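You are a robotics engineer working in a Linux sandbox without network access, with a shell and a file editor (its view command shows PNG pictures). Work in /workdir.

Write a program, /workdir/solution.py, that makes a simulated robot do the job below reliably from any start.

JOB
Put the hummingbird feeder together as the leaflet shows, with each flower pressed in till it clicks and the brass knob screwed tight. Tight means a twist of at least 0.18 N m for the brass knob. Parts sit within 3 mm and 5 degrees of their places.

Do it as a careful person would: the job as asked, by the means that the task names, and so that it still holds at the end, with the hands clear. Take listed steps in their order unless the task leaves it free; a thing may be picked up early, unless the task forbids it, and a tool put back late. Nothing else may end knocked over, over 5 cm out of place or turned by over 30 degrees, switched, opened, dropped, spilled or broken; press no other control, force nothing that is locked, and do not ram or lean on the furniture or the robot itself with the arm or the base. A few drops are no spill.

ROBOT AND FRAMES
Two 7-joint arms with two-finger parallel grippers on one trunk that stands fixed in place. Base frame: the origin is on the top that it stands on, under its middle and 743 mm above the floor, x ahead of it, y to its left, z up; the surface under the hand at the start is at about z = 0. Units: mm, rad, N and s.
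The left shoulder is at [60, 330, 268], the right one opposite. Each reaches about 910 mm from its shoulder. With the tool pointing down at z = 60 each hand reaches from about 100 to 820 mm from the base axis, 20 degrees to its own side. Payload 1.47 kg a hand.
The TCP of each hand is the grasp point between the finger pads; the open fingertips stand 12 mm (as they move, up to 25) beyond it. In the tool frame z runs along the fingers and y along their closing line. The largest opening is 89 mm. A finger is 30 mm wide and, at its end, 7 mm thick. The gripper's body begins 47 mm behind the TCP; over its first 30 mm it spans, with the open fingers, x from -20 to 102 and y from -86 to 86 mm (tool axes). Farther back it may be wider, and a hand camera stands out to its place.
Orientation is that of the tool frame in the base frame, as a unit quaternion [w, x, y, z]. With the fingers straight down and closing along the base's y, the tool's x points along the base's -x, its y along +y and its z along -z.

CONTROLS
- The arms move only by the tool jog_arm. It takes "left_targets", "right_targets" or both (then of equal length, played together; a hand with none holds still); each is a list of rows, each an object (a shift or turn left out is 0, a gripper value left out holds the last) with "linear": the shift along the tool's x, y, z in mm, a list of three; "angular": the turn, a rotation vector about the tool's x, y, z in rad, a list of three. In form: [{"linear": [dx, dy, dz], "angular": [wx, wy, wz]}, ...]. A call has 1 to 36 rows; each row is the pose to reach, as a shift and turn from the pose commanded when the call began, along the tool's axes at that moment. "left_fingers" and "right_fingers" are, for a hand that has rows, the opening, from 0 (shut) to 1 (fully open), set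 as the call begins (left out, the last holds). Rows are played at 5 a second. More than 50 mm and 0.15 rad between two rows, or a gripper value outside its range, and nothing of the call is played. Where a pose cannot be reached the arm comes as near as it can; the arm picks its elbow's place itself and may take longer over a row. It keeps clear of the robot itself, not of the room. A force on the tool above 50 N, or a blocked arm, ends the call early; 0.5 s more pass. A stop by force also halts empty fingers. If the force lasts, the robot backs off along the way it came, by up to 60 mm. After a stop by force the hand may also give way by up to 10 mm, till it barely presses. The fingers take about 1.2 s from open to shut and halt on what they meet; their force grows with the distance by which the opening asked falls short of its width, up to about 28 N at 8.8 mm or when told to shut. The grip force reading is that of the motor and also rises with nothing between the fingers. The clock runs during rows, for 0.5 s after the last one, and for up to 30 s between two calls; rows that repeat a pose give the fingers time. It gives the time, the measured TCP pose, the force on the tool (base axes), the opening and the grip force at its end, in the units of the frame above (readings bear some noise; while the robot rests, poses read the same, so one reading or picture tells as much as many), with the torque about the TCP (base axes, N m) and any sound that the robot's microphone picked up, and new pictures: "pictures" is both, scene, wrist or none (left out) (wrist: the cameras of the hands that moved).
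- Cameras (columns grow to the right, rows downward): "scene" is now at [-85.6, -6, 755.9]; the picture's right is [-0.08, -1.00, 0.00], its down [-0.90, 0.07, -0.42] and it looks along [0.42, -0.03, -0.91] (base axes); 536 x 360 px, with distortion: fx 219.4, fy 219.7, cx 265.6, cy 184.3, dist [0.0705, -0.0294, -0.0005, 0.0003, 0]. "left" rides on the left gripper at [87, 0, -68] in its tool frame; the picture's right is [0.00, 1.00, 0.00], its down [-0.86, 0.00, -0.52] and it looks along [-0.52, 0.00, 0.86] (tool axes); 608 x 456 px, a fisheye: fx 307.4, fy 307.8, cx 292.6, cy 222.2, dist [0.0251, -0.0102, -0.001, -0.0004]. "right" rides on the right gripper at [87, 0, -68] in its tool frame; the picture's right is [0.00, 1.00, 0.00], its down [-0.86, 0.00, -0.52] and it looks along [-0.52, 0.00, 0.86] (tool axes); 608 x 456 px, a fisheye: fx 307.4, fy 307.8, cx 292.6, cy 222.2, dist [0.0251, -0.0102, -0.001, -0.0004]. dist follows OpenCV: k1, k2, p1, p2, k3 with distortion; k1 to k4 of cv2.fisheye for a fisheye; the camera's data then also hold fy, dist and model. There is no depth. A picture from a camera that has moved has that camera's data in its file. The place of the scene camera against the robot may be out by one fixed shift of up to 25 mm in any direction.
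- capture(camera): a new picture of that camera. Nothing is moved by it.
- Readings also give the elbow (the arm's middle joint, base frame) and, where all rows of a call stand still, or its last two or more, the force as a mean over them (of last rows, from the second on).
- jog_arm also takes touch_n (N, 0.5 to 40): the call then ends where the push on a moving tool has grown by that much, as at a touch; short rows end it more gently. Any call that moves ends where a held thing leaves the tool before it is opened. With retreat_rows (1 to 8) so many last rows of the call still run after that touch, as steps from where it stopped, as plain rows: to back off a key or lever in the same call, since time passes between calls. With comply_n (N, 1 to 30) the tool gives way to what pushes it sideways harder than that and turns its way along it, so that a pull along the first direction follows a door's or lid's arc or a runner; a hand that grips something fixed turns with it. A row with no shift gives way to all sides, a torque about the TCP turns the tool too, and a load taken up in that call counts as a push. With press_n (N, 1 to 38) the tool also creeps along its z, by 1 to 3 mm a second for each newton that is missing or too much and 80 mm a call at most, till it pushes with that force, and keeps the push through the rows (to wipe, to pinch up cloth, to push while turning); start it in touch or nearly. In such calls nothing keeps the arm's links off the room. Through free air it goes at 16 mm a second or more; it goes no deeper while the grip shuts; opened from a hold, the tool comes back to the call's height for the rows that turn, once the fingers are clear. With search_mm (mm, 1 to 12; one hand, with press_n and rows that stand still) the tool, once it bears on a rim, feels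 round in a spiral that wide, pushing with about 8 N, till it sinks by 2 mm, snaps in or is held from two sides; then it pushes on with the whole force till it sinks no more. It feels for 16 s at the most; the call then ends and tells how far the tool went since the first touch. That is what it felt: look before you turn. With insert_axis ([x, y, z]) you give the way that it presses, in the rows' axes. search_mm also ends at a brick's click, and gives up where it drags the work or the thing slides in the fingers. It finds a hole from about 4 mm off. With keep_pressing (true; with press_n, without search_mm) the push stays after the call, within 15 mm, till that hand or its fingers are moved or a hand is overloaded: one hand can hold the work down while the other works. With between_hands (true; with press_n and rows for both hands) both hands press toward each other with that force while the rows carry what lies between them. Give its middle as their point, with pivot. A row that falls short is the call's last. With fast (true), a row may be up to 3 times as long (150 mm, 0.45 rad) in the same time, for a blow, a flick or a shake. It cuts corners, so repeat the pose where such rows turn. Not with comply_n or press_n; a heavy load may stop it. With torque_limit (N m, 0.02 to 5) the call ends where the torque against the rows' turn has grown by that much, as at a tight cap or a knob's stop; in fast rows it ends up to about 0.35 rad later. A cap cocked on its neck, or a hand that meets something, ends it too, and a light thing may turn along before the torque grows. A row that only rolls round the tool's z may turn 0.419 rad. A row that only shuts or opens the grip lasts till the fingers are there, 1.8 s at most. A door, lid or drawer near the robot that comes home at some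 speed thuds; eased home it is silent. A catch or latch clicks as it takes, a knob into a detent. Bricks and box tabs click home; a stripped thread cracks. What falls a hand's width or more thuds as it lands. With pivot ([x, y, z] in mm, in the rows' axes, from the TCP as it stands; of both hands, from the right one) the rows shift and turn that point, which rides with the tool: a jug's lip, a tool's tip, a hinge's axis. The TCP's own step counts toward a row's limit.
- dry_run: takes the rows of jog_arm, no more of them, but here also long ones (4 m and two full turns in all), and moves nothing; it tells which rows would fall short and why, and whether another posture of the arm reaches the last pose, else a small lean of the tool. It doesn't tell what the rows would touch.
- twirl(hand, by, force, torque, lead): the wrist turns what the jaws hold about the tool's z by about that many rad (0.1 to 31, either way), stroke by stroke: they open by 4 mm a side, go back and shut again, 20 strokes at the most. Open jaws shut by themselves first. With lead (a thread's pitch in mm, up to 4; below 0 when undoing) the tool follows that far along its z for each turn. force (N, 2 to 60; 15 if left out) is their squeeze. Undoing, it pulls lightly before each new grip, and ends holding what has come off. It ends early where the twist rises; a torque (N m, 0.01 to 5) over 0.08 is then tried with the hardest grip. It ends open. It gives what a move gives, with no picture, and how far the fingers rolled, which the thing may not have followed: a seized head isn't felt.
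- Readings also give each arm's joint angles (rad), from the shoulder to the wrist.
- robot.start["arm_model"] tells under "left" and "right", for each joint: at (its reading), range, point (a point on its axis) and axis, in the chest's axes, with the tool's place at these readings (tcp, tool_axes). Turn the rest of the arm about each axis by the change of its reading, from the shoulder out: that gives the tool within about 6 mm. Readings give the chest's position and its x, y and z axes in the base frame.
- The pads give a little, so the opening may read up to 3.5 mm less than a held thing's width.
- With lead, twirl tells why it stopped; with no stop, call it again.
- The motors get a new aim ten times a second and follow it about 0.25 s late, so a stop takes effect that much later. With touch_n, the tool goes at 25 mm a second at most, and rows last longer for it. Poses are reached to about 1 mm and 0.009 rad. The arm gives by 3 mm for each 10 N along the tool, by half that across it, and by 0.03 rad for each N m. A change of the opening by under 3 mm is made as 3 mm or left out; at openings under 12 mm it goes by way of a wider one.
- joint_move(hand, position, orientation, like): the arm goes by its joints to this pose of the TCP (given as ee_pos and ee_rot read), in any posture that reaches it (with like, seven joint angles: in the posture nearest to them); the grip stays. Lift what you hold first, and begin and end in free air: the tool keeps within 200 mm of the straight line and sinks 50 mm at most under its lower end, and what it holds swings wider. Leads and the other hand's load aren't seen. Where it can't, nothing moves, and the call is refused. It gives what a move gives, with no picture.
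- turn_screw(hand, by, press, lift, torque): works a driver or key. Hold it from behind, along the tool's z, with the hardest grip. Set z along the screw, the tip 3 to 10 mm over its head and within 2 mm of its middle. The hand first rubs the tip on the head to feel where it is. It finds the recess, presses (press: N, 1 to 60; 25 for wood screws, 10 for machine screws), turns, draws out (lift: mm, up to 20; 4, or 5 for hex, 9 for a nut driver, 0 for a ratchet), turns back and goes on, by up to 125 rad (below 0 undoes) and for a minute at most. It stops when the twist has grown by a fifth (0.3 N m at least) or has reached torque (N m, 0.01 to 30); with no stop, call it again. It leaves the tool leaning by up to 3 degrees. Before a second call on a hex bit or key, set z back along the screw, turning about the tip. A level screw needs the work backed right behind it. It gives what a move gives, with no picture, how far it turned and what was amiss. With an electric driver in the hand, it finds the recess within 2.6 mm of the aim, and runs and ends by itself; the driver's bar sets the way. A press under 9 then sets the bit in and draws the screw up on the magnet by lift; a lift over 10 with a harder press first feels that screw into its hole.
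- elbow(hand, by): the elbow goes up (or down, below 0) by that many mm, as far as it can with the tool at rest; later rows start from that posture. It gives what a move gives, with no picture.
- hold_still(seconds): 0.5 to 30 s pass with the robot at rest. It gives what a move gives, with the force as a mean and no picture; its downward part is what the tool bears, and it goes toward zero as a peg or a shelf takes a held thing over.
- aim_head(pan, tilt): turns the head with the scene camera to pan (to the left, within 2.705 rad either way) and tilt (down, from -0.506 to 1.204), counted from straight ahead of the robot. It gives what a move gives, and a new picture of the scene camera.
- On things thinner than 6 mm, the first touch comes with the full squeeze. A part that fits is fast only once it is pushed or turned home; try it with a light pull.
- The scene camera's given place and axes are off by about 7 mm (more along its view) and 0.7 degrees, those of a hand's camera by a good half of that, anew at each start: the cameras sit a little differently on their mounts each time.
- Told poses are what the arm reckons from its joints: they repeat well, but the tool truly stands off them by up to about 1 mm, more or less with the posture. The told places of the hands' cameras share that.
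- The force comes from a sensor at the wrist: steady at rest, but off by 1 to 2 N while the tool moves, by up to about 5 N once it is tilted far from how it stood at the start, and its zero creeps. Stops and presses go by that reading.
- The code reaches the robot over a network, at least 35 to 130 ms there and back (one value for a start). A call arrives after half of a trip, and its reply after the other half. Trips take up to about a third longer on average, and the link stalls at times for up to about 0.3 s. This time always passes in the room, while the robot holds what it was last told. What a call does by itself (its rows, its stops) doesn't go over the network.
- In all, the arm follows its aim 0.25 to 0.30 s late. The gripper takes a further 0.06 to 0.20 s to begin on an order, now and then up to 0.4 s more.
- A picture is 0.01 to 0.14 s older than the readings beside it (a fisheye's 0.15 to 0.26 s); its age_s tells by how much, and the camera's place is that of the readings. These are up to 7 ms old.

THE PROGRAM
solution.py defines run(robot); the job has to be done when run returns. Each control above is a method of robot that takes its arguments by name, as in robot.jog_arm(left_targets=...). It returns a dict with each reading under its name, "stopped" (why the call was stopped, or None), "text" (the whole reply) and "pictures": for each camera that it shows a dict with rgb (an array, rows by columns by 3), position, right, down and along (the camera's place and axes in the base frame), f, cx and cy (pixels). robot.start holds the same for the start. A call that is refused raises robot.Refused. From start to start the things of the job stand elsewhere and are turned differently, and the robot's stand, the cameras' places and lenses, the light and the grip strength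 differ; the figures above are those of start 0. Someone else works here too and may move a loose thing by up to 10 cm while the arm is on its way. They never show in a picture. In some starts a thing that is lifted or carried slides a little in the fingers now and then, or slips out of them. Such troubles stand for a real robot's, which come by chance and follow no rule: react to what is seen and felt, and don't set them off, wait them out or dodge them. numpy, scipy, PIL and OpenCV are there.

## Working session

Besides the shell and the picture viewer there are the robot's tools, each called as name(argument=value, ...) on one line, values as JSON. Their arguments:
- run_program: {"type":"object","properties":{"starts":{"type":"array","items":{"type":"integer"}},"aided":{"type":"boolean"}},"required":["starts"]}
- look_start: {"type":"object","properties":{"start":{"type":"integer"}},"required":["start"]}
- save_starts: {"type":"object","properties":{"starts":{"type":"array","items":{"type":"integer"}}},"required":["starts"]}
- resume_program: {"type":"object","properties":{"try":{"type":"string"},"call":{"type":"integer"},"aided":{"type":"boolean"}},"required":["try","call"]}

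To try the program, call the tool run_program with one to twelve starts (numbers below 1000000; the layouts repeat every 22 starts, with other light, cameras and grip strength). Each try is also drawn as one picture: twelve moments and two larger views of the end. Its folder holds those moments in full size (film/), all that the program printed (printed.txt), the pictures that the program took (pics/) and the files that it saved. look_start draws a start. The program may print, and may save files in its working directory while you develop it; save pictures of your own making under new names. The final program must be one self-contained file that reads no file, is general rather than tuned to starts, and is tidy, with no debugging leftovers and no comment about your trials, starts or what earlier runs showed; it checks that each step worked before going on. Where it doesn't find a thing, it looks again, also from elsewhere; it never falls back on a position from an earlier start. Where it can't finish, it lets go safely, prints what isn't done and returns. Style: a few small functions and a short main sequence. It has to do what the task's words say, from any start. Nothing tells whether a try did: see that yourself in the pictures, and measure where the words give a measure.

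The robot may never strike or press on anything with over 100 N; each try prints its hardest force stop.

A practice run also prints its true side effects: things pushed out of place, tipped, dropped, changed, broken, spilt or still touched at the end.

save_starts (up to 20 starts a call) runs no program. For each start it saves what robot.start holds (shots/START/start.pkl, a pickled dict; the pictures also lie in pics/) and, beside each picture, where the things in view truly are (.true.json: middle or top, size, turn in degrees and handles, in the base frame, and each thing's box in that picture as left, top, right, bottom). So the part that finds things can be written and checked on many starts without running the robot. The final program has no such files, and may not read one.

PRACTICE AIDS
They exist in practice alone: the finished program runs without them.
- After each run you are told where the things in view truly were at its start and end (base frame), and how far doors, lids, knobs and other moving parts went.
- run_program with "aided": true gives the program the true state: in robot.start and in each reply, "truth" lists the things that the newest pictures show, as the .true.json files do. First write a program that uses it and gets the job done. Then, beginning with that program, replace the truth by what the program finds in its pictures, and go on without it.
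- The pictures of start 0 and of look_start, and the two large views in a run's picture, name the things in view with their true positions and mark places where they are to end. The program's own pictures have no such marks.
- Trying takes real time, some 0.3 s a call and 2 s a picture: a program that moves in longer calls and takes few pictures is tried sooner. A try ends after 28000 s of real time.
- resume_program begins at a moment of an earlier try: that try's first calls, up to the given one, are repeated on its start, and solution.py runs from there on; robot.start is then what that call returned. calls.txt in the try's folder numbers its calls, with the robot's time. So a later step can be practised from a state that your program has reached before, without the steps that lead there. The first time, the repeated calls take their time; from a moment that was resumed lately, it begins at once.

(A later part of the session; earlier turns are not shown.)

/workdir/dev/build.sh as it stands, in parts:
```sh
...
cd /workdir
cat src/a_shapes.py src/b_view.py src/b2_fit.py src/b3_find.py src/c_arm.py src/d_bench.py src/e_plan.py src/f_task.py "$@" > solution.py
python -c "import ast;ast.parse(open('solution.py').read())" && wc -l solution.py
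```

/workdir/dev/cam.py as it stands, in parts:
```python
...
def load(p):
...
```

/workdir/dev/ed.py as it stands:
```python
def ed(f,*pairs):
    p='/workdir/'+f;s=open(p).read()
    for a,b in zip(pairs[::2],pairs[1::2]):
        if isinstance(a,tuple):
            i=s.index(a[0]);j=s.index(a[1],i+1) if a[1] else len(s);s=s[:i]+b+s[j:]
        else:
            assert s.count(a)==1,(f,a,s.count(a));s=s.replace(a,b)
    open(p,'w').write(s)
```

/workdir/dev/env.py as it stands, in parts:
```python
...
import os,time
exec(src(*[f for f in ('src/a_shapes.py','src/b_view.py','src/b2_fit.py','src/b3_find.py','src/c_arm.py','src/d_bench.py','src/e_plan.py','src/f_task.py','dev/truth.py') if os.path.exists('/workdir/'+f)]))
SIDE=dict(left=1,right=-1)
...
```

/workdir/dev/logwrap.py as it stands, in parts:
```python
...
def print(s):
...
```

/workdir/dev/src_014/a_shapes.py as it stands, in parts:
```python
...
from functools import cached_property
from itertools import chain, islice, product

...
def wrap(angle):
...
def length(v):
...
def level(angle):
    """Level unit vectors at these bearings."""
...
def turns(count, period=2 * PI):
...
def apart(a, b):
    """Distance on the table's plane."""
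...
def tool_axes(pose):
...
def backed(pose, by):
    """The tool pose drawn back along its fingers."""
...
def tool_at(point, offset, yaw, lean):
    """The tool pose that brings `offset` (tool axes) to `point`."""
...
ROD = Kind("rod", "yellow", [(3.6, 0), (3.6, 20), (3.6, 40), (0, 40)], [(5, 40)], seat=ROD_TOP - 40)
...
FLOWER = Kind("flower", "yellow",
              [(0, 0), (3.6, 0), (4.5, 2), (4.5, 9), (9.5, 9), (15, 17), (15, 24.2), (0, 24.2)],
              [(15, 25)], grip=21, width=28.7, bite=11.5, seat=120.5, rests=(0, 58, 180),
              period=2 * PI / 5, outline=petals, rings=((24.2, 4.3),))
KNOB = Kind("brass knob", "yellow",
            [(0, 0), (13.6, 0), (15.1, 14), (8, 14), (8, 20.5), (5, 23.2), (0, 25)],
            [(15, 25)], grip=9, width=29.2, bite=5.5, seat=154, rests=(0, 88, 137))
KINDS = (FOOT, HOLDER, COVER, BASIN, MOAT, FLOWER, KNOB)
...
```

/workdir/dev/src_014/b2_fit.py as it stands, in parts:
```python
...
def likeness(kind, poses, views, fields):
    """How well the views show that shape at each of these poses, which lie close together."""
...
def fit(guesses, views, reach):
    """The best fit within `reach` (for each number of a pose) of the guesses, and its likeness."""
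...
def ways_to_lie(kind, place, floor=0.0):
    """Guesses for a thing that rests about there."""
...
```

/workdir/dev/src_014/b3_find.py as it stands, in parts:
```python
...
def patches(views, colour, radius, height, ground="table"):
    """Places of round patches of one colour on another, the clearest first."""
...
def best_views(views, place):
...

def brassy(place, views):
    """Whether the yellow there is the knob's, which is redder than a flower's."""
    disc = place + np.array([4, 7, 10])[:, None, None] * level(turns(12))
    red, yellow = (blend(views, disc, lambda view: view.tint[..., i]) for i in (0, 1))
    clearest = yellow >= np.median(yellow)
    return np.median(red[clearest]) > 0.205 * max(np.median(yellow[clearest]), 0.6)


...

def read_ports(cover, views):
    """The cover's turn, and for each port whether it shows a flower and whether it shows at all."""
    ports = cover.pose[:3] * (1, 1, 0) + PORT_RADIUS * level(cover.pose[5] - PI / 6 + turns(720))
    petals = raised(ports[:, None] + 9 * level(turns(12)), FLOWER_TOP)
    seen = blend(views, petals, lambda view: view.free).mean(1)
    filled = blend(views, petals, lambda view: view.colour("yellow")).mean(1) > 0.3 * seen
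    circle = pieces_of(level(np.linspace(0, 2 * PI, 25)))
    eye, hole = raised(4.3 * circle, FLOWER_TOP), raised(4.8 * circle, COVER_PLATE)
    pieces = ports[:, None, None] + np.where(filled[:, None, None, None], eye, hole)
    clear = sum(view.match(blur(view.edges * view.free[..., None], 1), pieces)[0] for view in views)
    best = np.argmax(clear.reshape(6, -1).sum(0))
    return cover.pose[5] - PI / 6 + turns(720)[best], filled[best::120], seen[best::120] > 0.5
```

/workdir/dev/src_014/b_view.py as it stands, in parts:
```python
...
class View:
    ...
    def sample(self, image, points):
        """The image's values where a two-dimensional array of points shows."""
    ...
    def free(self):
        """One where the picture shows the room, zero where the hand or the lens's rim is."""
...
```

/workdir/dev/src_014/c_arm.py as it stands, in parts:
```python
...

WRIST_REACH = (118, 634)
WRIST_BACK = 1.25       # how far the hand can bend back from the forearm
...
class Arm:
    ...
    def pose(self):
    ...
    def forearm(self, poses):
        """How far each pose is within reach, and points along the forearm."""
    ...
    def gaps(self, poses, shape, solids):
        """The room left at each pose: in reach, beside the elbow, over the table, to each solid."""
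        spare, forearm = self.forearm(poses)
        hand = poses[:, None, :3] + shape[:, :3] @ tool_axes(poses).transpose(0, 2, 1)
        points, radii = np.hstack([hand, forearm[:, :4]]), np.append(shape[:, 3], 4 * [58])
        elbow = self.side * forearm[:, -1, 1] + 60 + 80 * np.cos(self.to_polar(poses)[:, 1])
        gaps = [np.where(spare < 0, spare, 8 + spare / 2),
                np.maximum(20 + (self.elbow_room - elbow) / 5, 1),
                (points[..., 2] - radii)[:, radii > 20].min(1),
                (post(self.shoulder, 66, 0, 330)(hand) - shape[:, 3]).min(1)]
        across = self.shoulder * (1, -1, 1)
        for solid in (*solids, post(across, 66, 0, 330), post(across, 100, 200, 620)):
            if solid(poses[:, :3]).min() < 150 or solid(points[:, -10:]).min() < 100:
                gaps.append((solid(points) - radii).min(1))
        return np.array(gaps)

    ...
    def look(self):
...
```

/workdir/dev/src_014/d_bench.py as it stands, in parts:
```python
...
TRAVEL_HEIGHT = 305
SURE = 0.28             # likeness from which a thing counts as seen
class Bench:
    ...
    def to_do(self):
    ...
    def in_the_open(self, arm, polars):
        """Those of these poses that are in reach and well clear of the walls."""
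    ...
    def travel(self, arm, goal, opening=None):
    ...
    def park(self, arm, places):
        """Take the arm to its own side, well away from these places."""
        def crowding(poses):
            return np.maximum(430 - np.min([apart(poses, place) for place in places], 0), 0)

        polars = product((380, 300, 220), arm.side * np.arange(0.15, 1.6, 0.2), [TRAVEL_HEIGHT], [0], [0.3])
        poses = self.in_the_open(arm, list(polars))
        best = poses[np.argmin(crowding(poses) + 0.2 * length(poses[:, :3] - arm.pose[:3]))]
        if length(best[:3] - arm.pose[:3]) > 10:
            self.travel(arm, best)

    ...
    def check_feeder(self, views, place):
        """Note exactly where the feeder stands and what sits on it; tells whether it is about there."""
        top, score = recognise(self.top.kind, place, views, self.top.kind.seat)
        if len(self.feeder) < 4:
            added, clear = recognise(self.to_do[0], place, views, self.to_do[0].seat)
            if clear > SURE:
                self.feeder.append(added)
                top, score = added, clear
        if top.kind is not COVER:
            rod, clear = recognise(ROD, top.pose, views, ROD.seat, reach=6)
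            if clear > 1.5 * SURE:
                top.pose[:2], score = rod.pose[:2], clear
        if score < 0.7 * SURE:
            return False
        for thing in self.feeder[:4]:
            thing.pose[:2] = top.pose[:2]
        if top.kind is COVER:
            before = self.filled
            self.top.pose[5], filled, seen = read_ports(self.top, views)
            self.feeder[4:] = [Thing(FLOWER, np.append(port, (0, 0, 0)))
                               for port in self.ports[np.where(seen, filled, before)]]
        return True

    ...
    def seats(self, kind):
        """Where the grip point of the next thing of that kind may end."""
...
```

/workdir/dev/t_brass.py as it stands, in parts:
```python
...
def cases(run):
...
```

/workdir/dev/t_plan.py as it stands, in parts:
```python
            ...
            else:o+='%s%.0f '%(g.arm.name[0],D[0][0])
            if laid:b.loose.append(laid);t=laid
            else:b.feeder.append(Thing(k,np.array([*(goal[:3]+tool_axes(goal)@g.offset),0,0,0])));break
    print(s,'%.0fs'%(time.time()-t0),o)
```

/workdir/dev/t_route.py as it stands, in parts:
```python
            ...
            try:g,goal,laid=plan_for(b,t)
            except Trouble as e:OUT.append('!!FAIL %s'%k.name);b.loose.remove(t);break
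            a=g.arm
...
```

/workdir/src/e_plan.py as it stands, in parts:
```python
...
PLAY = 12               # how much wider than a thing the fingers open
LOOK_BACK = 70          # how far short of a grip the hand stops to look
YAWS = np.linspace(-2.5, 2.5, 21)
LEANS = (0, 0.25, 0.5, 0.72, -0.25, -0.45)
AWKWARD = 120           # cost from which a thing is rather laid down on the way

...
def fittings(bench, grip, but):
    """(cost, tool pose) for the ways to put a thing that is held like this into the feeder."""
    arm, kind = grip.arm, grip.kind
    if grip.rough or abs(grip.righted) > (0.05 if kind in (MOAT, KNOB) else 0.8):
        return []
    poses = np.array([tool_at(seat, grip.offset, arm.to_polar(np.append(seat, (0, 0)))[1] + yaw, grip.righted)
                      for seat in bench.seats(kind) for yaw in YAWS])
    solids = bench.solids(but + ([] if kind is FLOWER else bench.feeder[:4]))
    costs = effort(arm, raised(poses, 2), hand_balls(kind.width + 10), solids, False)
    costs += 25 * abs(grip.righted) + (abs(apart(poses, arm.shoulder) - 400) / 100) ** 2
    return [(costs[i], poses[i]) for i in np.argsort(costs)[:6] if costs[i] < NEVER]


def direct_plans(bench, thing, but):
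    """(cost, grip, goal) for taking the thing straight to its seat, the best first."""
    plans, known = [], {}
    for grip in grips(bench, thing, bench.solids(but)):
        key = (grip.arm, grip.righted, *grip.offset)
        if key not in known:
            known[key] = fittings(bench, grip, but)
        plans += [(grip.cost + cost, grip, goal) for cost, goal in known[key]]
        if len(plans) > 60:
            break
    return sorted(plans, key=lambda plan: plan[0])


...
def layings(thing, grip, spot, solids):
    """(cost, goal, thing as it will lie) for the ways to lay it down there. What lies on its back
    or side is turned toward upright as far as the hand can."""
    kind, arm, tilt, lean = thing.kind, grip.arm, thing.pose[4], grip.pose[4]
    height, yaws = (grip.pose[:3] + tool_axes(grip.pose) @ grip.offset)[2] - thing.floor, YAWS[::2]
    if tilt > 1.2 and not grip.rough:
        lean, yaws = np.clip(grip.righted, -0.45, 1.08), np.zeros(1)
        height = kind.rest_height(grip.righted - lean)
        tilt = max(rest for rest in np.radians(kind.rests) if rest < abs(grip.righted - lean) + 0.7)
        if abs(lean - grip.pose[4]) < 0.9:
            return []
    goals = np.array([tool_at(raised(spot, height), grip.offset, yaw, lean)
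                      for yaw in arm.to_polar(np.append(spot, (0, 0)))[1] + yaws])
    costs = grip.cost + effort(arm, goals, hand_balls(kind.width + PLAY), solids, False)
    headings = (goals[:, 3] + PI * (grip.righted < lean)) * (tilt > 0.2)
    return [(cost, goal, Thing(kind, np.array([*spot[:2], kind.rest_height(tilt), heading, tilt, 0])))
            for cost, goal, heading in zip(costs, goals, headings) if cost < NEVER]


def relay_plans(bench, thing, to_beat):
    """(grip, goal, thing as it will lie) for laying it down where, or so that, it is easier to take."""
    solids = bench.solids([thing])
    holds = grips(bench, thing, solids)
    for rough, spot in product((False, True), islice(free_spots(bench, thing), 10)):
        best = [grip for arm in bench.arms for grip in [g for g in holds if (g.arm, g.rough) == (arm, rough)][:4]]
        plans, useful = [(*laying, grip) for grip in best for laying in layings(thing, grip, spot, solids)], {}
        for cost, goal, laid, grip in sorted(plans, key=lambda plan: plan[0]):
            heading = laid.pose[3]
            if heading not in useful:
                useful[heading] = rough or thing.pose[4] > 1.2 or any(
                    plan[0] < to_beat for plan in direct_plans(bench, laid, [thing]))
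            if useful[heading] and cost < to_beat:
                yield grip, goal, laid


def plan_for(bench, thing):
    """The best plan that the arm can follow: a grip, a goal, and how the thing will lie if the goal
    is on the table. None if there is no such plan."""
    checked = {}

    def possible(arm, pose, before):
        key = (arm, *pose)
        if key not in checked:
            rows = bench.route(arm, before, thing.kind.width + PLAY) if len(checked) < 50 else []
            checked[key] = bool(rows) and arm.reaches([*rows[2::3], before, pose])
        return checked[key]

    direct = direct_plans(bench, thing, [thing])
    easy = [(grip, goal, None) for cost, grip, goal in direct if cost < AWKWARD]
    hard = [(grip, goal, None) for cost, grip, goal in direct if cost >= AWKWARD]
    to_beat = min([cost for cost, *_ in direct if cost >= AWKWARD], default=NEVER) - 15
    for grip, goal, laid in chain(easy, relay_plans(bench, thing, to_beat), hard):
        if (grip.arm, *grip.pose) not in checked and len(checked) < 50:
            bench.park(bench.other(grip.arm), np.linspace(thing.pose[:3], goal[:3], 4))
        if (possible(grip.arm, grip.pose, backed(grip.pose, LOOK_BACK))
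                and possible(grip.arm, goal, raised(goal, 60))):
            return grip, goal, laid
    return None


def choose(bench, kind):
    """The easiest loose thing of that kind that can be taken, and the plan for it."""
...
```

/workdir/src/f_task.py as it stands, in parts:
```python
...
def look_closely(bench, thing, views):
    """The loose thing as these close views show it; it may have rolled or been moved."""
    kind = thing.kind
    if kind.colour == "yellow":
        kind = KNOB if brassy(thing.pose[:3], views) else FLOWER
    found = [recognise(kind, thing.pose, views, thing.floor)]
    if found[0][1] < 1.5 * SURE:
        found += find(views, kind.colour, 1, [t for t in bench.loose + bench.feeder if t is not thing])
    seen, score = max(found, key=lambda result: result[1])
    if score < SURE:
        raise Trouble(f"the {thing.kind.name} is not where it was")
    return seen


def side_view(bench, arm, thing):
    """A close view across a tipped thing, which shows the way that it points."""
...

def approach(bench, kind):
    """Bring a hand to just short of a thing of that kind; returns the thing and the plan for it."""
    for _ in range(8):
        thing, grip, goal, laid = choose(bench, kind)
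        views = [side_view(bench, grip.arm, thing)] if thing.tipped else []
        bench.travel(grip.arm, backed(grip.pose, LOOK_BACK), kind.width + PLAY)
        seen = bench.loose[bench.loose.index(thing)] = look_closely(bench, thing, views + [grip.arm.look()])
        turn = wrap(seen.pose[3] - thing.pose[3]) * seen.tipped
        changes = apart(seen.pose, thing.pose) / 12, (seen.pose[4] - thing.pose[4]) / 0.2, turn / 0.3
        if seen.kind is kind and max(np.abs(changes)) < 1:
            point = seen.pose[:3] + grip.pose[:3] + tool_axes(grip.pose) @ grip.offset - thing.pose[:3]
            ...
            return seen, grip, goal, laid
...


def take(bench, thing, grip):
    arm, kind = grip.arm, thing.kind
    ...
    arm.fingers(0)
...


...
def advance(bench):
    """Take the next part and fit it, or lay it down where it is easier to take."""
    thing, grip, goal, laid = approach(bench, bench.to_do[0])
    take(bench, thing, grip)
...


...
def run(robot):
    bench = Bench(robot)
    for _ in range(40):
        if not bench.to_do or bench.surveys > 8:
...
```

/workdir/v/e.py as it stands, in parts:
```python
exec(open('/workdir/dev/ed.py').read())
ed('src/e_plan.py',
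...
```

```bash
cd /workdir && export OMP_NUM_THREADS=1 && python - <<'E'
exec(open('dev/ed.py').read())
ed('src/a_shapes.py',"chain, islice, product","chain, groupby, islice, product")
ed('src/b3_find.py', ("def brassy(", "def read_ports"), '''def kinds_at(place, views, colour):
    """The kinds that a patch of that colour may be; the knob's yellow is redder than a flower's."""
    if colour != "yellow":
        return [kind for kind in KINDS if kind.colour == colour]
    disc = place[:3] + np.array([3, 6, 9, 12])[:, None, None] * level(turns(12))
    red, yellow = np.vstack([view.sample(view.tint * view.free[..., None], disc) for view in views]).T
    clear = yellow >= 0.7 * np.percentile(abs(yellow), 90)
    redness = np.median(red[clear]) / max(np.median(yellow[clear]), 0.6) if clear.any() else 0
    return [kind for kind, fits in ((FLOWER, redness < 0.225), (KNOB, redness > 0.175)) if fits]


def recognise(kinds, place, views, floor=0.0, reach=8):
    """The thing of one of these kinds that rests about there, and its likeness. It is taken to be
    upright unless it clearly looks otherwise."""
    results = [fit(list(guesses), views, (reach, reach, 0, 0.25, 0, 0.3)) for kind in kinds
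               for _, guesses in groupby(ways_to_lie(kind, place, floor), lambda guess: guess.upright)]
    return max(results, key=lambda result: result[1] + 0.16 * result[0].upright)


def find(views, colour, count, known):
    """Up to `count` things of one colour that stand on the table, other than the known ones,
    each with its likeness."""
    radius, top = next(kind for kind in KINDS if kind.colour == colour).bulk[0]
    found = []
    for place in patches(views, colour, min(radius, 80), min(top, 30) * 0.75):
        if len(found) < count and all(apart(place, thing.pose) > 0.6 * thing.kind.bulk[0][0] + 14
                                      for thing in known + [t for t, _ in found]):
            near = best_views(views, place)
            thing, score = recognise(kinds_at(place, near, colour), place, near, reach=6 + radius / 10)
            if score > 0.17:
                found.append((thing, score))
    return found


''')
ed('src/d_bench.py',"recognise(self.top.kind, place","recognise([self.top.kind], place","recognise(self.to_do[0], place","recognise(self.to_do[:1], place","recognise(ROD, top","recognise([ROD], top")
ed('src/f_task.py',("    kind = thing.kind\n    if kind.colour ==","    seen, score = max(found"),
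'''    colour, others = thing.kind.colour, [t for t in bench.loose + bench.feeder if t is not thing]
    found = [recognise(kinds_at(thing.middle, views, colour), thing.pose, views, thing.floor)]
    if found[0][1] < 1.5 * SURE:
        found += find(views, colour, 1, others)
''')
E
cat > /tmp/d.py <<'E'
import sys;runs=list(map(int,sys.argv[1:]));__name__='m'
exec(open('/workdir/dev/t_brass.py').read())
for run in runs:
    for n,(d,ids,vs,t,p,k,sc) in enumerate(cases(run)):
        K=NAMES[t['name']]
        place=np.array([*(np.round(np.array(t['centre'][:2])/4)*4),11.])
        ks=kinds_at(place,vs,'yellow')
        if ks!=[K]:
            R=[recognise([x],place,vs) for x in ks];b=max(R,key=lambda r:r[1]+.16*r[0].upright)
            print(d,ids,K.name[0],t['tilt'],[(r[0].kind.name[0],round(np.degrees(r[0].pose[4])),round(float(r[1]),2)) for r in R],'' if b[0].kind is K else 'WRONG',flush=True)
E
(python /tmp/d.py 12 13 & python /tmp/d.py 15; wait)
```

```text
012_start11 [8, 9, 7] f 0 [('f', 0, 0.55), ('b', 0, 0.23)] 
015_start20 [6, 2, 1] f 0 [('f', 0, 0.69), ('b', 0, 0.35)] 
012_start11 [58] b 0 [('f', 0, 0.29), ('b', 0, 0.49)] 
015_start20 [6, 1, 2] f 0 [('f', 0, 0.7), ('b', 0, 0.35)] 
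012_start12 [35, 34, 40] f 0 [('f', 0, 0.66), ('b', 0, 0.4)] 
015_start24 [6, 1, 2] f 0 [('f', 0, 0.57), ('b', 0, 0.45)] 
012_start21 [1, 6, 7] f 0 [('f', 0, 0.6), ('b', 0, 0.35)] 
015_start26 [1, 6, 7] f 0 [('f', 0, 0.6), ('b', 0, 0.39)] 
015_start26 [45] b 0 [('f', 0, 0.31), ('b', 0, 0.53)] 
012_start21 [1, 6, 7] f 0 [('f', 0, 0.61), ('b', 0, 0.35)] 
015_start26 [48] b 0 [('f', 0, 0.28), ('b', 0, 0.54)] 
012_start21 [2, 7, 1] f 0 [('f', 0, 0.45), ('b', 0, 0.35)] 
015_start34 [2, 1, 7] f 0 [('f', 0, 0.65), ('b', 0, 0.34)] 
012_start21 [14, 19, 15] f 0 [('f', 0, 0.59), ('b', 0, 0.36)] 
012_start21 [14, 19, 15] f 0 [('f', 0, 0.6), ('b', 0, 0.38)] 
015_start36 [4, 2, 3] f 0 [('f', 0, 0.42), ('b', 0, 0.3)] 
012_start21 [40, 45, 46] f 0 [('f', 0, 0.57), ('b', 0, 0.35)] 
015_start36 [4, 3, 6] f 0 [('f', 0, 0.66), ('b', 0, 0.42)] 
012_start21 [53, 58, 54] f 0 [('f', 0, 0.62), ('b', 0, 0.38)] 
012_start21 [54, 53, 59] f 0 [('f', 0, 0.45), ('b', 0, 0.33)] 
015_start43 [1, 6, 7] f 0 [('f', 0, 0.38), ('b', 0, 0.37)] 
012_start21 [79, 84, 85] f 0 [('f', 0, 0.61), ('b', 0, 0.36)] 
015_start43 [1, 6, 7] f 0 [('f', 0, 0.34), ('b', 0, 0.39)] WRONG
012_start21 [80, 85, 79] f 0 [('f', 0, 0.48), ('b', 0, 0.34)] 
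015_start43 [37, 42, 43] f 0 [('f', 0, 0.36), ('b', 0, 0.41)] WRONG
012_start21 [80, 85, 79] f 0 [('f', 0, 0.46), ('b', 0, 0.32)] 
015_start43 [47, 52, 48] f 0 [('f', 0, 0.46), ('b', 0, 0.32)] 
015_start43 [47, 52, 48] f 0 [('f', 0, 0.44), ('b', 0, 0.36)] 
013_start27 [2, 7, 0] f 0 [('f', 0, 0.68), ('b', 0, 0.37)] 
013_start31 [37] b 0 [('f', 0, 0.29), ('b', 0, 0.52)] 
015_start43 [57, 62, 63] f 0 [('f', 0, 0.41), ('b', 0, 0.42)] WRONG
015_start43 [57, 62, 63] f 0 [('f', 0, 0.37), ('b', 0, 0.41)] WRONG
013_start35 [31, 30, 32] f 0 [('f', 0, 0.5), ('b', 0, 0.37)] 
```

```bash
cd /workdir && export OMP_NUM_THREADS=1 && python - <<'E'
exec(open('dev/ed.py').read())
ed('src/b3_find.py', ('    """The thing of one of these kinds', "    results = [fit("), '''    """The thing of one of these kinds that rests about there, and its likeness. In doubt it is
    taken to be upright, and a flower rather than the knob."""
''', "key=lambda result: result[1] + 0.16 * result[0].upright)", "key=lambda r: r[1] + 0.16 * r[0].upright + 0.1 * (r[0].kind is FLOWER))")
E
W=170 dev/tr 15 34 "stopped" 1 14 6; W=170 dev/tr 15 34 "did not get" 1 8 3;  W=170 dev/tr 15 38 "did not get" 1 12 3; cat dev/jj.py
```

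```text
== 34
#193 r 4 fingers=0.0 [521. -76.9 181.1] w 0.0 
#194 r 9 touch_n=3 [521.7 -76.1 171.5] w 0.0 STOP8 touch 
#195 r 6 press_n=16 [524.3 -74.8 169.5] F [-1.7 -0.8 14.8] w 0.0 heard: snap
#196 r 2 [522.5 -77.1 189.8] w 0.0 
#197 r 8 fingers=1.0 [521.9 -76.5 232.7] w 88.4 
#198 fit cover [548.63 -119.99 144. 0.1 0. 0.14] 0.58 v [33] TRUE [548.0, -120.0, 137.0] tilt 0 yaw -178.0
#198 INSTALLED flower
#200 PLAN flower [94.11 -64.37 14.84 5.32 1.01 0.52] right [265.28 1.45 34.47 -0.26 0.25] off [0. 0. 19.] -> [408.97 0.79 34.47 0. 0.25] RELAY
#201 r 14 fingers=1.0 [121.2 -57. 104.7] F [2.5 0.4 0.7] w 88.4 
#203 r 10 fingers=0.46 [84.7 -82.2 102.4] w 40.8 
#204 fit flower [92.68 -64.45 14.84 5.16 1.01 0.62] 0.47 v [34, 35] TRUE [90.0, -58.0, 10.0] tilt 58 yaw -94.0
#205 r 3 [83.4 -77.4 82.] F [-1.4 -0.4 -0.7] w 40.8 
#206 r 13 touch_n=4 [89.2 -66.4 35.1] F [-1.3 -0.3 -0.9] w 40.8 
#207 r 1 fingers=0.0 [89.3 -66. 36.9] F [-1.3 -1.6 2.5] w 19.6, the hardest at 50 N | STOP1 the force on the tool passed its limit at 50 N (the readings are from a
#207 A step failed: STOP1 the force on the tool passed its limit at 50 N (the readings are from after the stop); 
#208 r 1 fingers=0.33 [89.3 -66. 36.8] F [-1.6 -0.1 -1.] w 29.2, the hardest at 50 N
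#209 r 3 [89.3 -65.9 106.2] w 29.2, the hardest at 50 N
#210 r 9 [322.1 -270.9 230.6] w 29.2, the hardest at 50 N
#211 elbow {'hand': 'right', 'by': 31.088016845637526} [-87.0, -529.0, 433.9] [-135.0, -445.9, 461.1] None
#212 r 9 [248.4 -445.5 304.7] w 29.2, the hardest at 50 N
#213 elbow {'hand': 'right', 'by': 22.648081707938786} [-210.1, -353.0, 391.0] [-191.0, -256.0, 410.1] None
== 34
#326 PLAN brass knob [576.83 10.62 13.95 3.8 2.39 0.16] left [595.32 -0.55 32.79 -0. 0.72] off [0. 0. 19.] -> [453.65 -0.9 32.79 0. 0.72] RELAY
#327 l 8 fingers=1.0 [347.9 152. 211.4] w 88.8, the hardest at 50 N
#328 l 8 fingers=1.0 [535.9 32.5 97.5] w 88.8, the hardest at 50 N
#329 elbow {'hand': 'left', 'by': 75.3477569887898} [164.9, 126.0, 458.0] [190.8, 180.1, 490.1] None
#331 l 5 fingers=0.46 [526.2 41.4 86.] w 41.6, the hardest at 50 N
#332 fit brass knob [573.34 8.26 13.95 3.45 2.39 0.02] 0.46 v [59, 60] TRUE [574.0, 8.0, 13.0] tilt 0 yaw 119.0
#333 dry: left hand would fall short: row 1, 2, 3 (row 1: joint 3, 5, 7 at its end (1 is at the shoulder); short by 2.0 mm and 0.052 rad; another posture of the
#334 l 9 [519.3 44.9 92.7] w 41.6, the hardest at 50 N
#334 A step failed: the left hand did not get where it was sent.
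#335 l 1 fingers=0.58 [519.1 44.6 92.5] w 51.6, the hardest at 50 N
#336 l 3 [518. 42.6 116.3] w 51.6, the hardest at 50 N
#337 l 8 [516.5 40.9 139.6] w 51.6, the hardest at 50 N
== 38
#74 PLAN ant moat [99.1 40.24 30. 0.11 0. -0.18] left [292.38 -1.44 48.24 1.75 0.] off [0. 0. 18.24] -> [509.35 -1.3 106.24 0. 0.] 
#75 l 8 fingers=0.37 [279.5 185.4 198.6] w 32.3 
#76 elbow {'hand': 'left', 'by': 37.84723760636746} [-154.0, 301.1, 473.1] [-103.8, 398.9, 507.0] None
#77 l 8 fingers=0.37 [98.2 40. 118.4] w 32.3 
#78 elbow {'hand': 'left', 'by': 15.453396367837513} [-43.9, 393.0, 540.0] [6.1, 402.0, 552.0] None
#79 fit ant moat [99.6 38.21 30. 0.19 0. -0.18] 0.54 v [22] TRUE [100.0, 38.0, 17.0] tilt 0 yaw -112.0
#80 l 2 [100.1 38.6 97.6] w 32.3 
#81 l 13 touch_n=4 [99.3 38. 48.4] w 32.3 
#82 l 1 fingers=0.0 [99.2 38. 48.5] w 22.1 
#82 TOOK ant moat off [0.48 0. 18.5]
#83 l 10 [122.1 -56.6 114.6] w 22.1 
#84 l 10 [138.4 -112.9 232.3] w 22.1 
#84 A step failed: the left hand did not get where it was sent.
#85 l 10 [107.1 35.9 172.8] w 22.1 
#86 l 10 [98.6 38.4 88.7] w 22.1 
#87 l 8 touch_n=3 [99.6 37.9 58.8] w 22.1 
exec(open('/workdir/dev/env.py').read())
run,s,a,b=map(int,sys.argv[1:5]);l=L(run,s)
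class R: start=None
for i in range(a-1,b):
    n,h,o,r=l['calls'][i]
    if n in('capture','dry_run'):continue
    A=Arm(R,h,SIDE[h]);A.reading=r
    print(i+1,n[:3],h[0],A.wound_polar(),np.array(r[h+'_joint angles']),np.round(r[h+'_elbow']))
```

```bash
cd /workdir && export OMP_NUM_THREADS=1 && python dev/jj.py 15 34 322 342; echo; python dev/jj.py 15 38 74 90; python - <<'E'
import pickle
l=pickle.load(open('/workdir/runs/015_start38/log.pkl','rb'))
print(l['calls'][83][3]['text'][-600:])
l=pickle.load(open('/workdir/runs/015_start34/log.pkl','rb'))
print(l['calls'][206][3]['text'][-500:])
E
grep -n "PLAN\|TOOK\|failed" runs/015_start34/dev.txt | sed -n 16,30p | cut -c1-220
```

```text
323 jog r [414.34   0.01 302.3    0.     0.03] [-0.35 -0.25  0.32  2.08  0.09  1.28 -0.07] [  42. -306.  564.]
324 jog r [220.23  -0.55 304.6   -0.     0.3 ] [-0.59 -1.24  0.02  2.73  0.03  1.35 -0.04] [-155. -183.  412.]
327 jog l [338.48  -0.55 211.4    0.07   0.5 ] [-0.72 -0.7   0.81  2.54 -2.17 -0.85  2.16] [-36. 195. 515.]
328 jog l [561.24  -0.56  97.5    0.08   0.5 ] [-1.84 -0.79  2.01  1.86 -1.84 -0.7   2.18] [165. 126. 458.]
329 elb l [562.05  -0.56  97.4    0.08   0.5 ] [-2.12 -0.59  2.46  1.77 -2.35 -0.48  2.55] [191. 180. 490.]
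331 jog l [548.3   -0.55  86.    -0.02   0.71] [-2.51 -0.37  3.05  2.03 -3.03 -0.03  3.04] [188. 242. 522.]
334 jog l [540.59  -0.56  92.7   -0.02   0.71] [-2.5  -0.34  3.04  2.06 -3.02 -0.04  3.03] [180. 246. 527.]
335 jog l [540.58  -0.56  92.5   -0.02   0.71] [-2.52 -0.34  3.06  2.06 -3.04 -0.04  3.03] [182. 248. 527.]
336 jog l [540.71  -0.56 116.3   -0.01   0.72] [-2.52 -0.29  3.06  2.05 -3.02 -0.09  3.01] [172. 255. 533.]
337 jog l [540.34  -0.56 139.6   -0.01   0.71] [-2.48 -0.26  3.01  2.02 -2.99 -0.16  3.  ] [163. 258. 538.]
338 joi l [400.07  -0.3  379.6    0.     0.6 ] [ 0.29 -0.72  0.01  2.46  0.01  0.8  -0.  ] [-87. 373. 523.]
339 jog l [559.76  -0.54 310.6    0.38   0.68] [ 0.05 -0.13  0.53  2.18 -0.44  0.48  0.76] [ 66. 303. 564.]
341 jog l [408.68  -1.19 305.2    0.67   0.08] [ 0.48 -0.36  0.63  2.12  0.18  1.26  0.52] [-12. 332. 557.]

75 jog l [262.85  -0.58 198.6    1.     0.13] [ 0.   -0.95  0.6   2.77  0.41  1.16  0.67] [-154.  301.  473.]
76 elb l [262.49  -0.58 198.6    1.     0.13] [ 0.46 -0.81  0.2   2.8   0.04  1.08  1.  ] [-104.  399.  507.]
77 jog l [292.51  -1.44 118.4    1.75   0.  ] [ 0.81 -0.55  0.67  2.79  0.44  0.85  1.41] [-44. 393. 540.]
78 elb l [292.33  -1.44 118.3    1.75   0.  ] [ 1.12 -0.47  0.34  2.81  0.21  0.79  1.59] [  6. 402. 552.]
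80 jog l [294.15  -1.43  97.6    1.75   0.  ] [ 1.11 -0.4   0.35  2.83  0.21  0.7   1.59] [ 14. 383. 557.]
81 jog l [294.63  -1.44  48.4    1.75  -0.  ] [ 1.08 -0.21  0.4   2.86  0.18  0.48  1.62] [ 35. 332. 565.]
82 jog l [294.62  -1.44  48.5    1.75  -0.  ] [ 1.08 -0.21  0.4   2.86  0.18  0.48  1.62] [ 35. 333. 565.]
83 jog l [391.56  -1.41 114.6    0.79   0.  ] [ 1.02 -0.09  0.39  2.49  0.05  0.73  0.75] [ 55. 300. 564.]
84 jog l [449.79  -1.4  232.3    0.09   0.01] [ 1.11 -0.07  0.27  2.11  0.02  1.1   0.08] [ 60. 298. 564.]
85 jog l [297.85  -1.41 172.8    0.78   0.  ] [ 1.02 -0.58  0.38  2.69  0.24  1.    0.58] [-19. 421. 540.]
86 jog l [294.14  -1.44  88.7    1.75  -0.  ] [ 0.83 -0.43  0.67  2.83  0.42  0.7   1.44] [-21. 370. 552.]
87 jog l [294.77  -1.44  58.8    1.75  -0.  ] [ 0.79 -0.3   0.72  2.85  0.39  0.55  1.46] [  1. 341. 560.]
88 jog l [294.75  -1.44  48.8    1.75  -0.  ] [ 0.77 -0.25  0.75  2.86  0.37  0.5   1.48] [  9. 330. 561.]
89 jog l [294.75  -1.44  48.8    1.75  -0.  ] [ 0.77 -0.25  0.75  2.86  0.37  0.5   1.48] [  9. 330. 561.]
90 jog l [294.25  -1.44 118.7    1.75  -0.  ] [ 0.84 -0.53  0.63  2.79  0.42  0.83  1.42] [-38. 392. 542.]
pproached as far as the arm can: row 7 (row 7: the arm would meet the other arm; short by 10.0 mm and 0.0 rad)
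right_ee_pos: [338.2, -589.4, 304.4]
right_ee_rot: [0.054, 0.919, -0.364, 0.139]
right_force: [0.2, 0.0, -0.8]
right_ft_torque: [-0.03, 0.02, 0.01]
right_width: 89.0
right_grasp_force: 0.0
right_joint angles: [-0.915, -0.581, 0.134, 2.438, 0.105, 0.983, -0.084]
right_elbow: [-6.0, -232.1, 540.9]
left joints allow a turn about the tool's z of: [0.0, -2.967]
chest position: [0.0, -0.0, 268.1]
chest axes: [[1.0, 0.0, 0.0], [0.0, 1.0, 0.0], [0.0, 0.0, 1.0]]
head pan, tilt: [-0.291, 1.134]
0
right_joint angles: [1.342, -0.309, 0.016, 3.115, -0.67, 0.12, 0.983]
right_elbow: [49.9, -367.9, 562.9]
right joints allow a turn about the tool's z of: [2.094, -1.047]
chest position: [0.1, -0.2, 268.1]
chest axes: [[1.0, 0.0, 0.0], [0.0, 1.0, 0.0], [0.0, 0.0, 1.0]]
head pan, tilt: [-0.063, 1.031]
stops so far: 1, the hardest at 50 N
stopped in row 1 (right hand): the force on the tool passed its limit at 50 N (the readings are from after the stop); the commanded pose is now the measured one
215: 350.2 #184 TOOK flower off [-0.44  0.   13.8 ]
232: 373.9 #200 PLAN flower [ 94.11 -64.37  14.84   5.32   1.01   0.52] right [265.28   1.45  34.47  -0.26   0.25] off [ 0.  0. 19.] -> [408.97   0.79  34.47   0.     0.25] RELAY
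239: 390.5 #207 A step failed: stopped in row 1 (right hand): the force on the tool passed its limit at 50 N (the readings are from after the stop); the commanded pose is now the measured one.
265: 433.4 #239 PLAN flower [ 95.36 -63.44  14.84   5.71   1.01   0.49] right [269.08   1.45  33.8   -0.01   0.  ] off [ 0.  0. 19.] -> [413.67   0.79  33.8    0.     0.  ] RELAY
274: 464.2 #248 TOOK flower off [-0.73  0.   21.46]
281: 475.7 #256 PLAN flower [350.   -35.    14.84   0.79   1.01   0.  ] right [423.51   0.79  30.6    0.    -0.45] off [-2.    0.   18.47] -> [569.53   0.38 158.19   0.     0.56] 
288: 491.1 #265 PLAN flower [355.88 -33.64  14.84   5.65   1.01   0.19] left [469.26  -0.89  29.19   0.25   0.25] off [-4.    0.   13.78] -> [466.65  -0.9   29.19   0.     0.25] RELAY
296: 509.3 #273 TOOK flower off [-3.75  0.   13.76]
304: 524.0 #282 PLAN flower [350.   -35.    14.84  -0.9    1.01   0.  ] right [412.59   0.77  30.67   1.47   0.5 ] off [ 1.    0.   18.59] -> [582.18   0.36 158.19  -0.99  -0.51] 
312: 540.6 #290 TOOK flower off [ 0.98  0.   18.45]
332: 573.3 #309 PLAN brass knob [573.56   8.34  13.95  -0.24   2.39   0.1 ] left [593.02  -0.56  32.79   0.     0.72] off [ 0.  0. 19.] -> [453.65  -0.9   32.79   0.     0.72] RELAY
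340: 591.9 #319 PLAN brass knob [573.95   7.88   9.    -0.01   0.     0.08] right [616.67   0.58  31.47   0.    -0.25] off [ 4.    0.   22.17] -> [415.28   0.79  31.47   0.    -0.25] RELAY
346: 606.8 #326 PLAN brass knob [576.83  10.62  13.95   3.8    2.39   0.16] left [595.32  -0.55  32.79  -0.     0.72] off [ 0.  0. 19.] -> [453.65  -0.9   32.79   0.     0.72] RELAY
354: 619.8 #334 A step failed: the left hand did not get where it was sent.
381: 682.4 #369 PLAN brass knob [574.49   7.9   13.95   5.56   2.39  -0.11] left [594.02  -0.56  32.79   0.     0.72] off [ 0.  0. 19.] -> [453.65  -0.9   32.79   0.     0.72] RELAY
```

```bash
cd /workdir && export OMP_NUM_THREADS=1 && sed -i 's/^LEANS=.*/LEANS=(.72,.79,.88);YAWS=np.linspace(-.9,-.3,7)/' /tmp/b.py && sed -i 's/<.8 and/<.95 and/' /tmp/b.py && python /tmp/b.py | cut -c1-125
```

```text
Traceback (most recent call last):
  File "/tmp/b.py", line 9, in <module>
    W=[g for g in ways_to_take(arm,t) if abs(arm.to_polar(g.pose)[3])<.95 and g.pose[4]>.2]
                  ~~~~~~~~~~~~^^^^^^^
  File "<string>", line 989, in ways_to_take
  File "<string>", line 971, in hold_points
ValueError: zero-size array to reduction operation minimum which has no identity
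```

```bash
cd /workdir && export OMP_NUM_THREADS=1 && sed -i 's/^LEANS=(.72,.79,.88)/LEANS=(.72,.79)/' /tmp/b.py && python /tmp/b.py | cut -c1-115
```

```text
right [834.01   0.35  41.71  -0.9    0.72] [-41.  60.  70. 628.] [ 72. 116.  50.  97.  95.  36.] 1067 [26, 29] [651
right [833.64   0.34  41.71  -0.8    0.72] [-29.  60.  70. 613.] [ 73. 114.  37.  89.  85.  29.] 1061 [26, 29] [645
right [833.31   0.34  41.71  -0.7    0.72] [-18.  59.  70. 599.] [ 75. 106.  25.  80.  75.  23.] 1056 [26, 29] [640
right [833.01   0.34  41.71  -0.6    0.72] [ -9.  58.  70. 587.] [77. 99. 18. 78. 74. 16.] 1050 [26, 29] [636.54 -5
right [832.75   0.34  41.71  -0.5    0.72] [ -1.  57.  70. 576.] [80. 93. 10. 68. 65.  8.] 1057 [26, 29] [634.03 -6
right [832.54   0.34  41.71  -0.4    0.72] [ 10.  56.  70. 567.] [84. 89.  3. 59. 54.  3.] 57 [26, 29] [632.58 -82.
right [832.37   0.34  41.71  -0.3    0.72] [ 13.  55.  70. 560.] [86. 84. -4. 52. 45. -1.] 1070 [26, 29] [632.16 -9
right [833.28   0.35  41.27  -0.91   0.79] [-36.  61.  63. 621.] [ 68. 109.  51.  91.  90.  28.] 1074 [28, 33] [641
right [832.83   0.35  41.27  -0.81   0.79] [-23.  60.  63. 605.] [ 69. 103.  38.  81.  79.  20.] 1067 [28, 33] [635
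right [832.41   0.35  41.27  -0.7    0.79] [-12.  59.  63. 590.] [71. 93. 27. 78. 74. 15.] 1060 [28, 33] [630.42 -3
right [832.04   0.34  41.27  -0.6    0.79] [ -2.  58.  63. 577.] [75. 86. 18. 66. 66.  3.] 1074 [28, 33] [626.77 -5
right [831.72   0.34  41.27  -0.5    0.79] [ 11.  57.  63. 565.] [78. 80.  8. 54. 52. -6.] 1058 [28, 33] [624.34 -6
right [831.46   0.34  41.27  -0.4    0.79] [ 14.  56.  63. 555.] [ 83.  75.  -1.  44.  39. -11.] 1075 [28, 33] [623
right [831.25   0.34  41.27  -0.3    0.79] [ 16.  55.  63. 547.] [ 85.  70. -10.  35.  29. -16.] 1070 [28, 33] [622
```

```bash
cd /workdir && for a in "39 1" "42 1" "42 2" "38 1" "38 2" "33 1"; do set -- $a; W=120 dev/tr 15 $1 "slipped" $2 4 0 | grep -v elbow; done; W=150 dev/tr 15 15 "missed" 1 5 0;  W=150 dev/tr 15 20 "missed" 1 5 0
```

```text
== 39
#97 r 13 touch_n=4 [313.3 -161.8 34.7] w 41.0 
#98 r 1 fingers=0.0 [313.2 -161.9 34.6] w 28.1 
#98 TOOK flower off [0.05 0. 13.6]
#99 r 13 [387. -137. 89.5] w 0.0 STOP11 the held thing left the tool; 
#99 A step failed: the flower slipped out of the fingers.
== 42
#264 l 13 touch_n=4 [345.1 -74.4 31.3] w 41.2 
#265 l 1 fingers=0.0 [344.8 -74.1 31.] w 28.8 
#265 TOOK flower off [-1.62 0. 18.71]
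#266 l 12 [369.6 75.3 116.3] w 0.0 STOP12 the held thing left the tool; 
#266 A step failed: the flower slipped out of the fingers.
== 42
#305 l 13 touch_n=4 [286.5 79.4 30.] w 40.3 
#306 l 1 fingers=0.0 [286.6 79.9 29.7] w 28.8 
#306 TOOK flower off [-2.74 0. 17.33]
#307 l 12 [319.3 83. 90.] w 0.0 STOP6 the held thing left the tool; 
#307 A step failed: the flower slipped out of the fingers.
== 38
#39 l 13 touch_n=4 [87.7 42.4 48.2] w 32.3 
#40 l 1 fingers=0.0 [87.7 42.3 48.2] w 21.1 
#40 TOOK ant moat off [0.01 0. 18.2]
#41 l 14 [90.9 40.4 90.3] w 0.0 STOP5 the held thing left the tool; 
#41 A step failed: the ant moat slipped out of the fingers.
== 38
#132 l 13 touch_n=4 [99.5 38.1 48.7] w 32.0 
#133 l 1 fingers=0.0 [99.5 38.2 48.7] w 21.8 
#133 TOOK ant moat off [0.36 0. 18.7]
#134 l 10 [110.2 36.8 212.6] w 0.0 heard: thud | STOP10 the held thing left the tool; 
#134 A step failed: the ant moat slipped out of the fingers.
== 33
#495 r 13 touch_n=4 [349.4 -110.8 28.9] w 41.0 
#496 r 1 fingers=0.0 [349.7 -110.7 29.] w 28.9 
#496 TOOK flower off [-3.15 0. 13.81]
#497 r 8 [350. -109.6 89.9] w 0.0 STOP8 the held thing left the tool; 
#497 A step failed: the flower slipped out of the fingers.
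== 15
#73 r 12 fingers=0.47 [384. -480.4 107.1] w 41.3 
#74 fit cover [384.14 -478.61 24. -0.28 0. 0.17] 0.58 v [16] TRUE [383.0, -478.0, 17.0] tilt 0 yaw -84.0
#75 r 2 [384. -478.3 89.] w 41.3 
#76 r 13 touch_n=4 [384.3 -478.8 37.7] w 41.3 
#77 r 1 fingers=0.0 [384.1 -478.9 37.6] w 0.0 
#77 A step failed: the fingers missed the cover.
== 20
#197 elbow {'hand': 'right', 'by': 15.716292304296871} [-53.0, -434.1, 523.0] [-4.1, -444.9, 535.1] None
#198 fit flower [64.59 -148.93 21. 0.22 0. 0.] 0.59 v [31] TRUE [64.0, -149.0, 13.0] tilt 0 yaw -112.0
#199 r 2 [71. -138.7 86.1] w 40.5 
#200 r 13 touch_n=4 [64.7 -148.7 37.] w 40.5 
#201 r 1 fingers=0.0 [64.6 -148.6 37.] w 0.0 
#201 A step failed: the fingers missed the flower.
```

```bash
cd /workdir && export OMP_NUM_THREADS=1 && python - <<'E'
exec(open('dev/ed.py').read())
ed('src/c_arm.py',"WRIST_REACH = (118, 634)","WRIST_REACH = (118, 639)","4 * [58]","4 * [55]")
ed('src/e_plan.py',"YAWS = np.linspace(-2.5, 2.5, 21)","YAWS = np.linspace(-2.5, 2.5, 41)",
"LEANS = (0, 0.25, 0.5, 0.72, -0.25, -0.45)","LEANS = (0, 0.25, 0.5, 0.62, 0.72, -0.25, -0.45)",
"for seat in bench.seats(kind) for yaw in YAWS])","for seat in bench.seats(kind) for yaw in YAWS[::2]])",
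"- thing.floor, YAWS[::2]","- thing.floor, YAWS[::4]",
"len(plans) > 60","len(plans) > 150",
"(arm, rough)][:4]]","(arm, rough)][:8]]",
"PLAY) if len(checked) < 50","PLAY) if len(checked) < DRY_RUNS",
"not in checked and len(checked) < 50","not in checked and len(checked) < DRY_RUNS",
"AWKWARD = 120 ","DRY_RUNS = 70           # how many poses are tried out for one plan\nAWKWARD = 120 ")
ed('src/d_bench.py',("        def crowding(poses):","        if length(best[:3]"),
'''        bearings = arm.side * np.arange(0.15, 1.6, 0.2)
        poses = self.in_the_open(arm, list(product((460, 380, 300, 220), bearings, [TRAVEL_HEIGHT], [0], [0.3])))
        hands, elbows = (np.min([apart(points, place) for place in places], 0)
                         for points in (poses, arm.forearm(poses)[1][:, -1]))
        crowding = np.maximum(430 - hands, 0) + np.maximum(260 - elbows, 0)
        best = poses[np.argmin(crowding + 0.2 * length(poses[:, :3] - arm.pose[:3]))]
''')
ed('src/f_task.py',("def approach(","def take("),
'''def approach(bench, thing, grip):
    """Bring the hand to just short of the thing and aim anew. Returns the thing as it is seen from
    there, or None if it lies so differently that it needs another plan."""
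    views = [side_view(bench, grip.arm, thing)] if thing.tipped else []
    bench.travel(grip.arm, backed(grip.pose, LOOK_BACK), thing.kind.width + PLAY)
    seen = look_closely(bench, thing, views + [grip.arm.look()])
    bench.loose[bench.loose.index(thing)] = seen
    turn = wrap(seen.pose[3] - thing.pose[3]) * seen.tipped
    changes = apart(seen.pose, thing.pose) / 12, (seen.pose[4] - thing.pose[4]) / 0.2, turn / 0.3
    if seen.kind is not thing.kind or max(np.abs(changes)) > 1:
        return None
    point = seen.pose[:3] + grip.pose[:3] + tool_axes(grip.pose) @ grip.offset - thing.pose[:3]
    grip.pose = tool_at(point, grip.offset, grip.pose[3] + turn, grip.pose[4])
    return seen


''',
('    thing, grip, goal, laid = approach(','    if laid:\n'),
'''    thing, grip, goal, laid = choose(bench, bench.to_do[0])
    thing = approach(bench, thing, grip)
    if not thing:
        return
    take(bench, thing, grip)
''', "for _ in range(40):","for _ in range(60):")
E
dev/build.sh dev/logwrap.py; python dev/names.py; sed -i 's/except Trouble as e/except (Trouble,TypeError) as e/' dev/t_route.py;  (python dev/t_plan.py 2 10 11 12 5 4 > /tmp/a.txt 2>&1 &  python dev/t_plan.py 15 20 21 16 > /tmp/b.txt 2>&1; wait); cat /tmp/a.txt /tmp/b.txt; (python dev/t_route.py 0 2 4 6 8 10 12 14 16 18 20 > /tmp/a.txt 2>&1 &  python dev/t_route.py 1 3 5 7 9 11 13 15 17 19 21 > /tmp/b.txt 2>&1; wait); cat /tmp/a.txt /tmp/b.txt | cut -c1-200
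```

```text
1445 solution.py
UNDEFINED top self
unused: []
2 8s l4 l4 r4 l31 r33 r35 r44 r45 
   flower58@331,215 l r288 y2.3 l-0.25 c30/101 [-6. 16.] -> r569 y0.0 l0.76  r4 
10 5s l0 l0 r0 l35 l30 l35 l47 l41 
   flower58@428,310 l r378 y-0.0 l-0.45 c19/99 [-2. 18.] -> r463 y0.8 l0.56  r0 
11 9s r4 r4 r4 r32 l34 r35 l43 
   flower180@456,21 l r504 y0.0 l-0.25 c33/-1 [ 4. 26.] -> r465 y0.0 l1.08 RELAY [ 275. -110.] 
   flower58@275,-110 r r304 y1.3 l0.25 c11/88 [ 6. 16.] -> r229 y-0.2 l-0.76  
   flower180@179,93 l r267 y0.0 l-0.25 c33/-1 [ 4. 26.] -> r502 y0.0 l1.08 RELAY [ 350. -110.] 
   flower58@350,-110 l r536 y0.0 l-0.25 c2/94 [-6. 16.] -> r647 y-0.3 l0.76  r4 
12 7s l7 r2 r12 r30 r32 r32 r44 r43 
   flower58@92,-64 l r409 y0.4 l-0.25 c98/162 [-10.  19.] -> r478 y-0.5 l-0.25 RELAY [350. -35.] 
   flower58@350,-35 r r408 y1.0 l0.72 c44/95 [-3. 17.] -> r585 y0.0 l-0.29  
   brass knob0@574,8 r r616 y0.0 l-0.25 c20/-1 [ 4. 22.] -> r415 y0.0 l-0.25 RELAY [350. -35.] r2 
5 5s r2 r2 r11 r32 r33 r33 r43 r44 l55 l19 
4 9s r2 r2 r16 r31 r33 
   flower0@345,289 r r681 y1.4 l-0.25 c35/72 [ 4. 16.] -> r594 y0.2 l-0.25  r45 r45 r47 
   brass knob0@789,-161 r r746 y0.0 l0.25 c13/-1 [-4. 22.] -> r412 y0.0 l0.25 RELAY [350. -35.] r2 
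15 10s r1 r1 r1 r30 r32 r34 r35 l43 
   flower180@459,100 l r463 y0.0 l-0.25 c33/-1 [ 4. 26.] -> r477 y0.0 l1.08 RELAY [350. -80.] 
   flower58@350,-80 r r382 y1.5 l0.25 c13/110 [ 6. 16.] -> r272 y-0.7 l-0.76  r1 
20 7s r4 r4 
   cover0@822,60 l r807 y0.0 l0.50 c4/21 [-8. 16.] -> r618 y0.0 l0.50  r32 l32 r35 r45 r57 
   flower180@225,171 l r231 y0.0 l-0.25 c33/-1 [ 4. 26.] -> r477 y0.0 l1.08 RELAY [350. -80.] 
   flower58@350,-80 l r512 y0.0 l-0.45 c5/75 [-2. 18.] -> r608 y0.0 l0.56  l5 
21 6s r3 r3 
   cover0@847,-50 r r832 y-0.3 l0.62 c26/44 [-8. 17.] -> r568 y0.0 l0.62  r31 r34 r34 r44 r53 r49 
   brass knob0@828,90 l r800 y0.0 l0.50 c16/-1 [-8. 23.] -> r492 y0.0 l0.50 RELAY [380. -50.] r3 
16 5s 
   ant moat0@88,42 l r289 y2.5 l0.00 c38/40 [ 0. 18.] -> r512 y0.0 l0.00  l1 r3 r33 l31 l32 l41 l44 l52 r3 
0 10s 
2 7s 
4 9s NOWAY r [764. -15.  41.]->[ 531. -226.  225.]
6 10s 
8 8s r own-3(-3,30)
10 8s 
12 13s l leaf7(288,7) r things8(294,23)
14 6s 
16 7s r wall-35(-35,48)[ 237 -689  298  182 -603  305] l mast1(7,17)
18 9s 
20 13s 
1 9s 
3 10s 
5 13s l things6(7,31)
7 9s 
9 9s 
11 8s 
15 9s 
17 10s r mast-1(3,230)
19 10s r leaf1(171,19) r things7(7,31)
21 10s 
```

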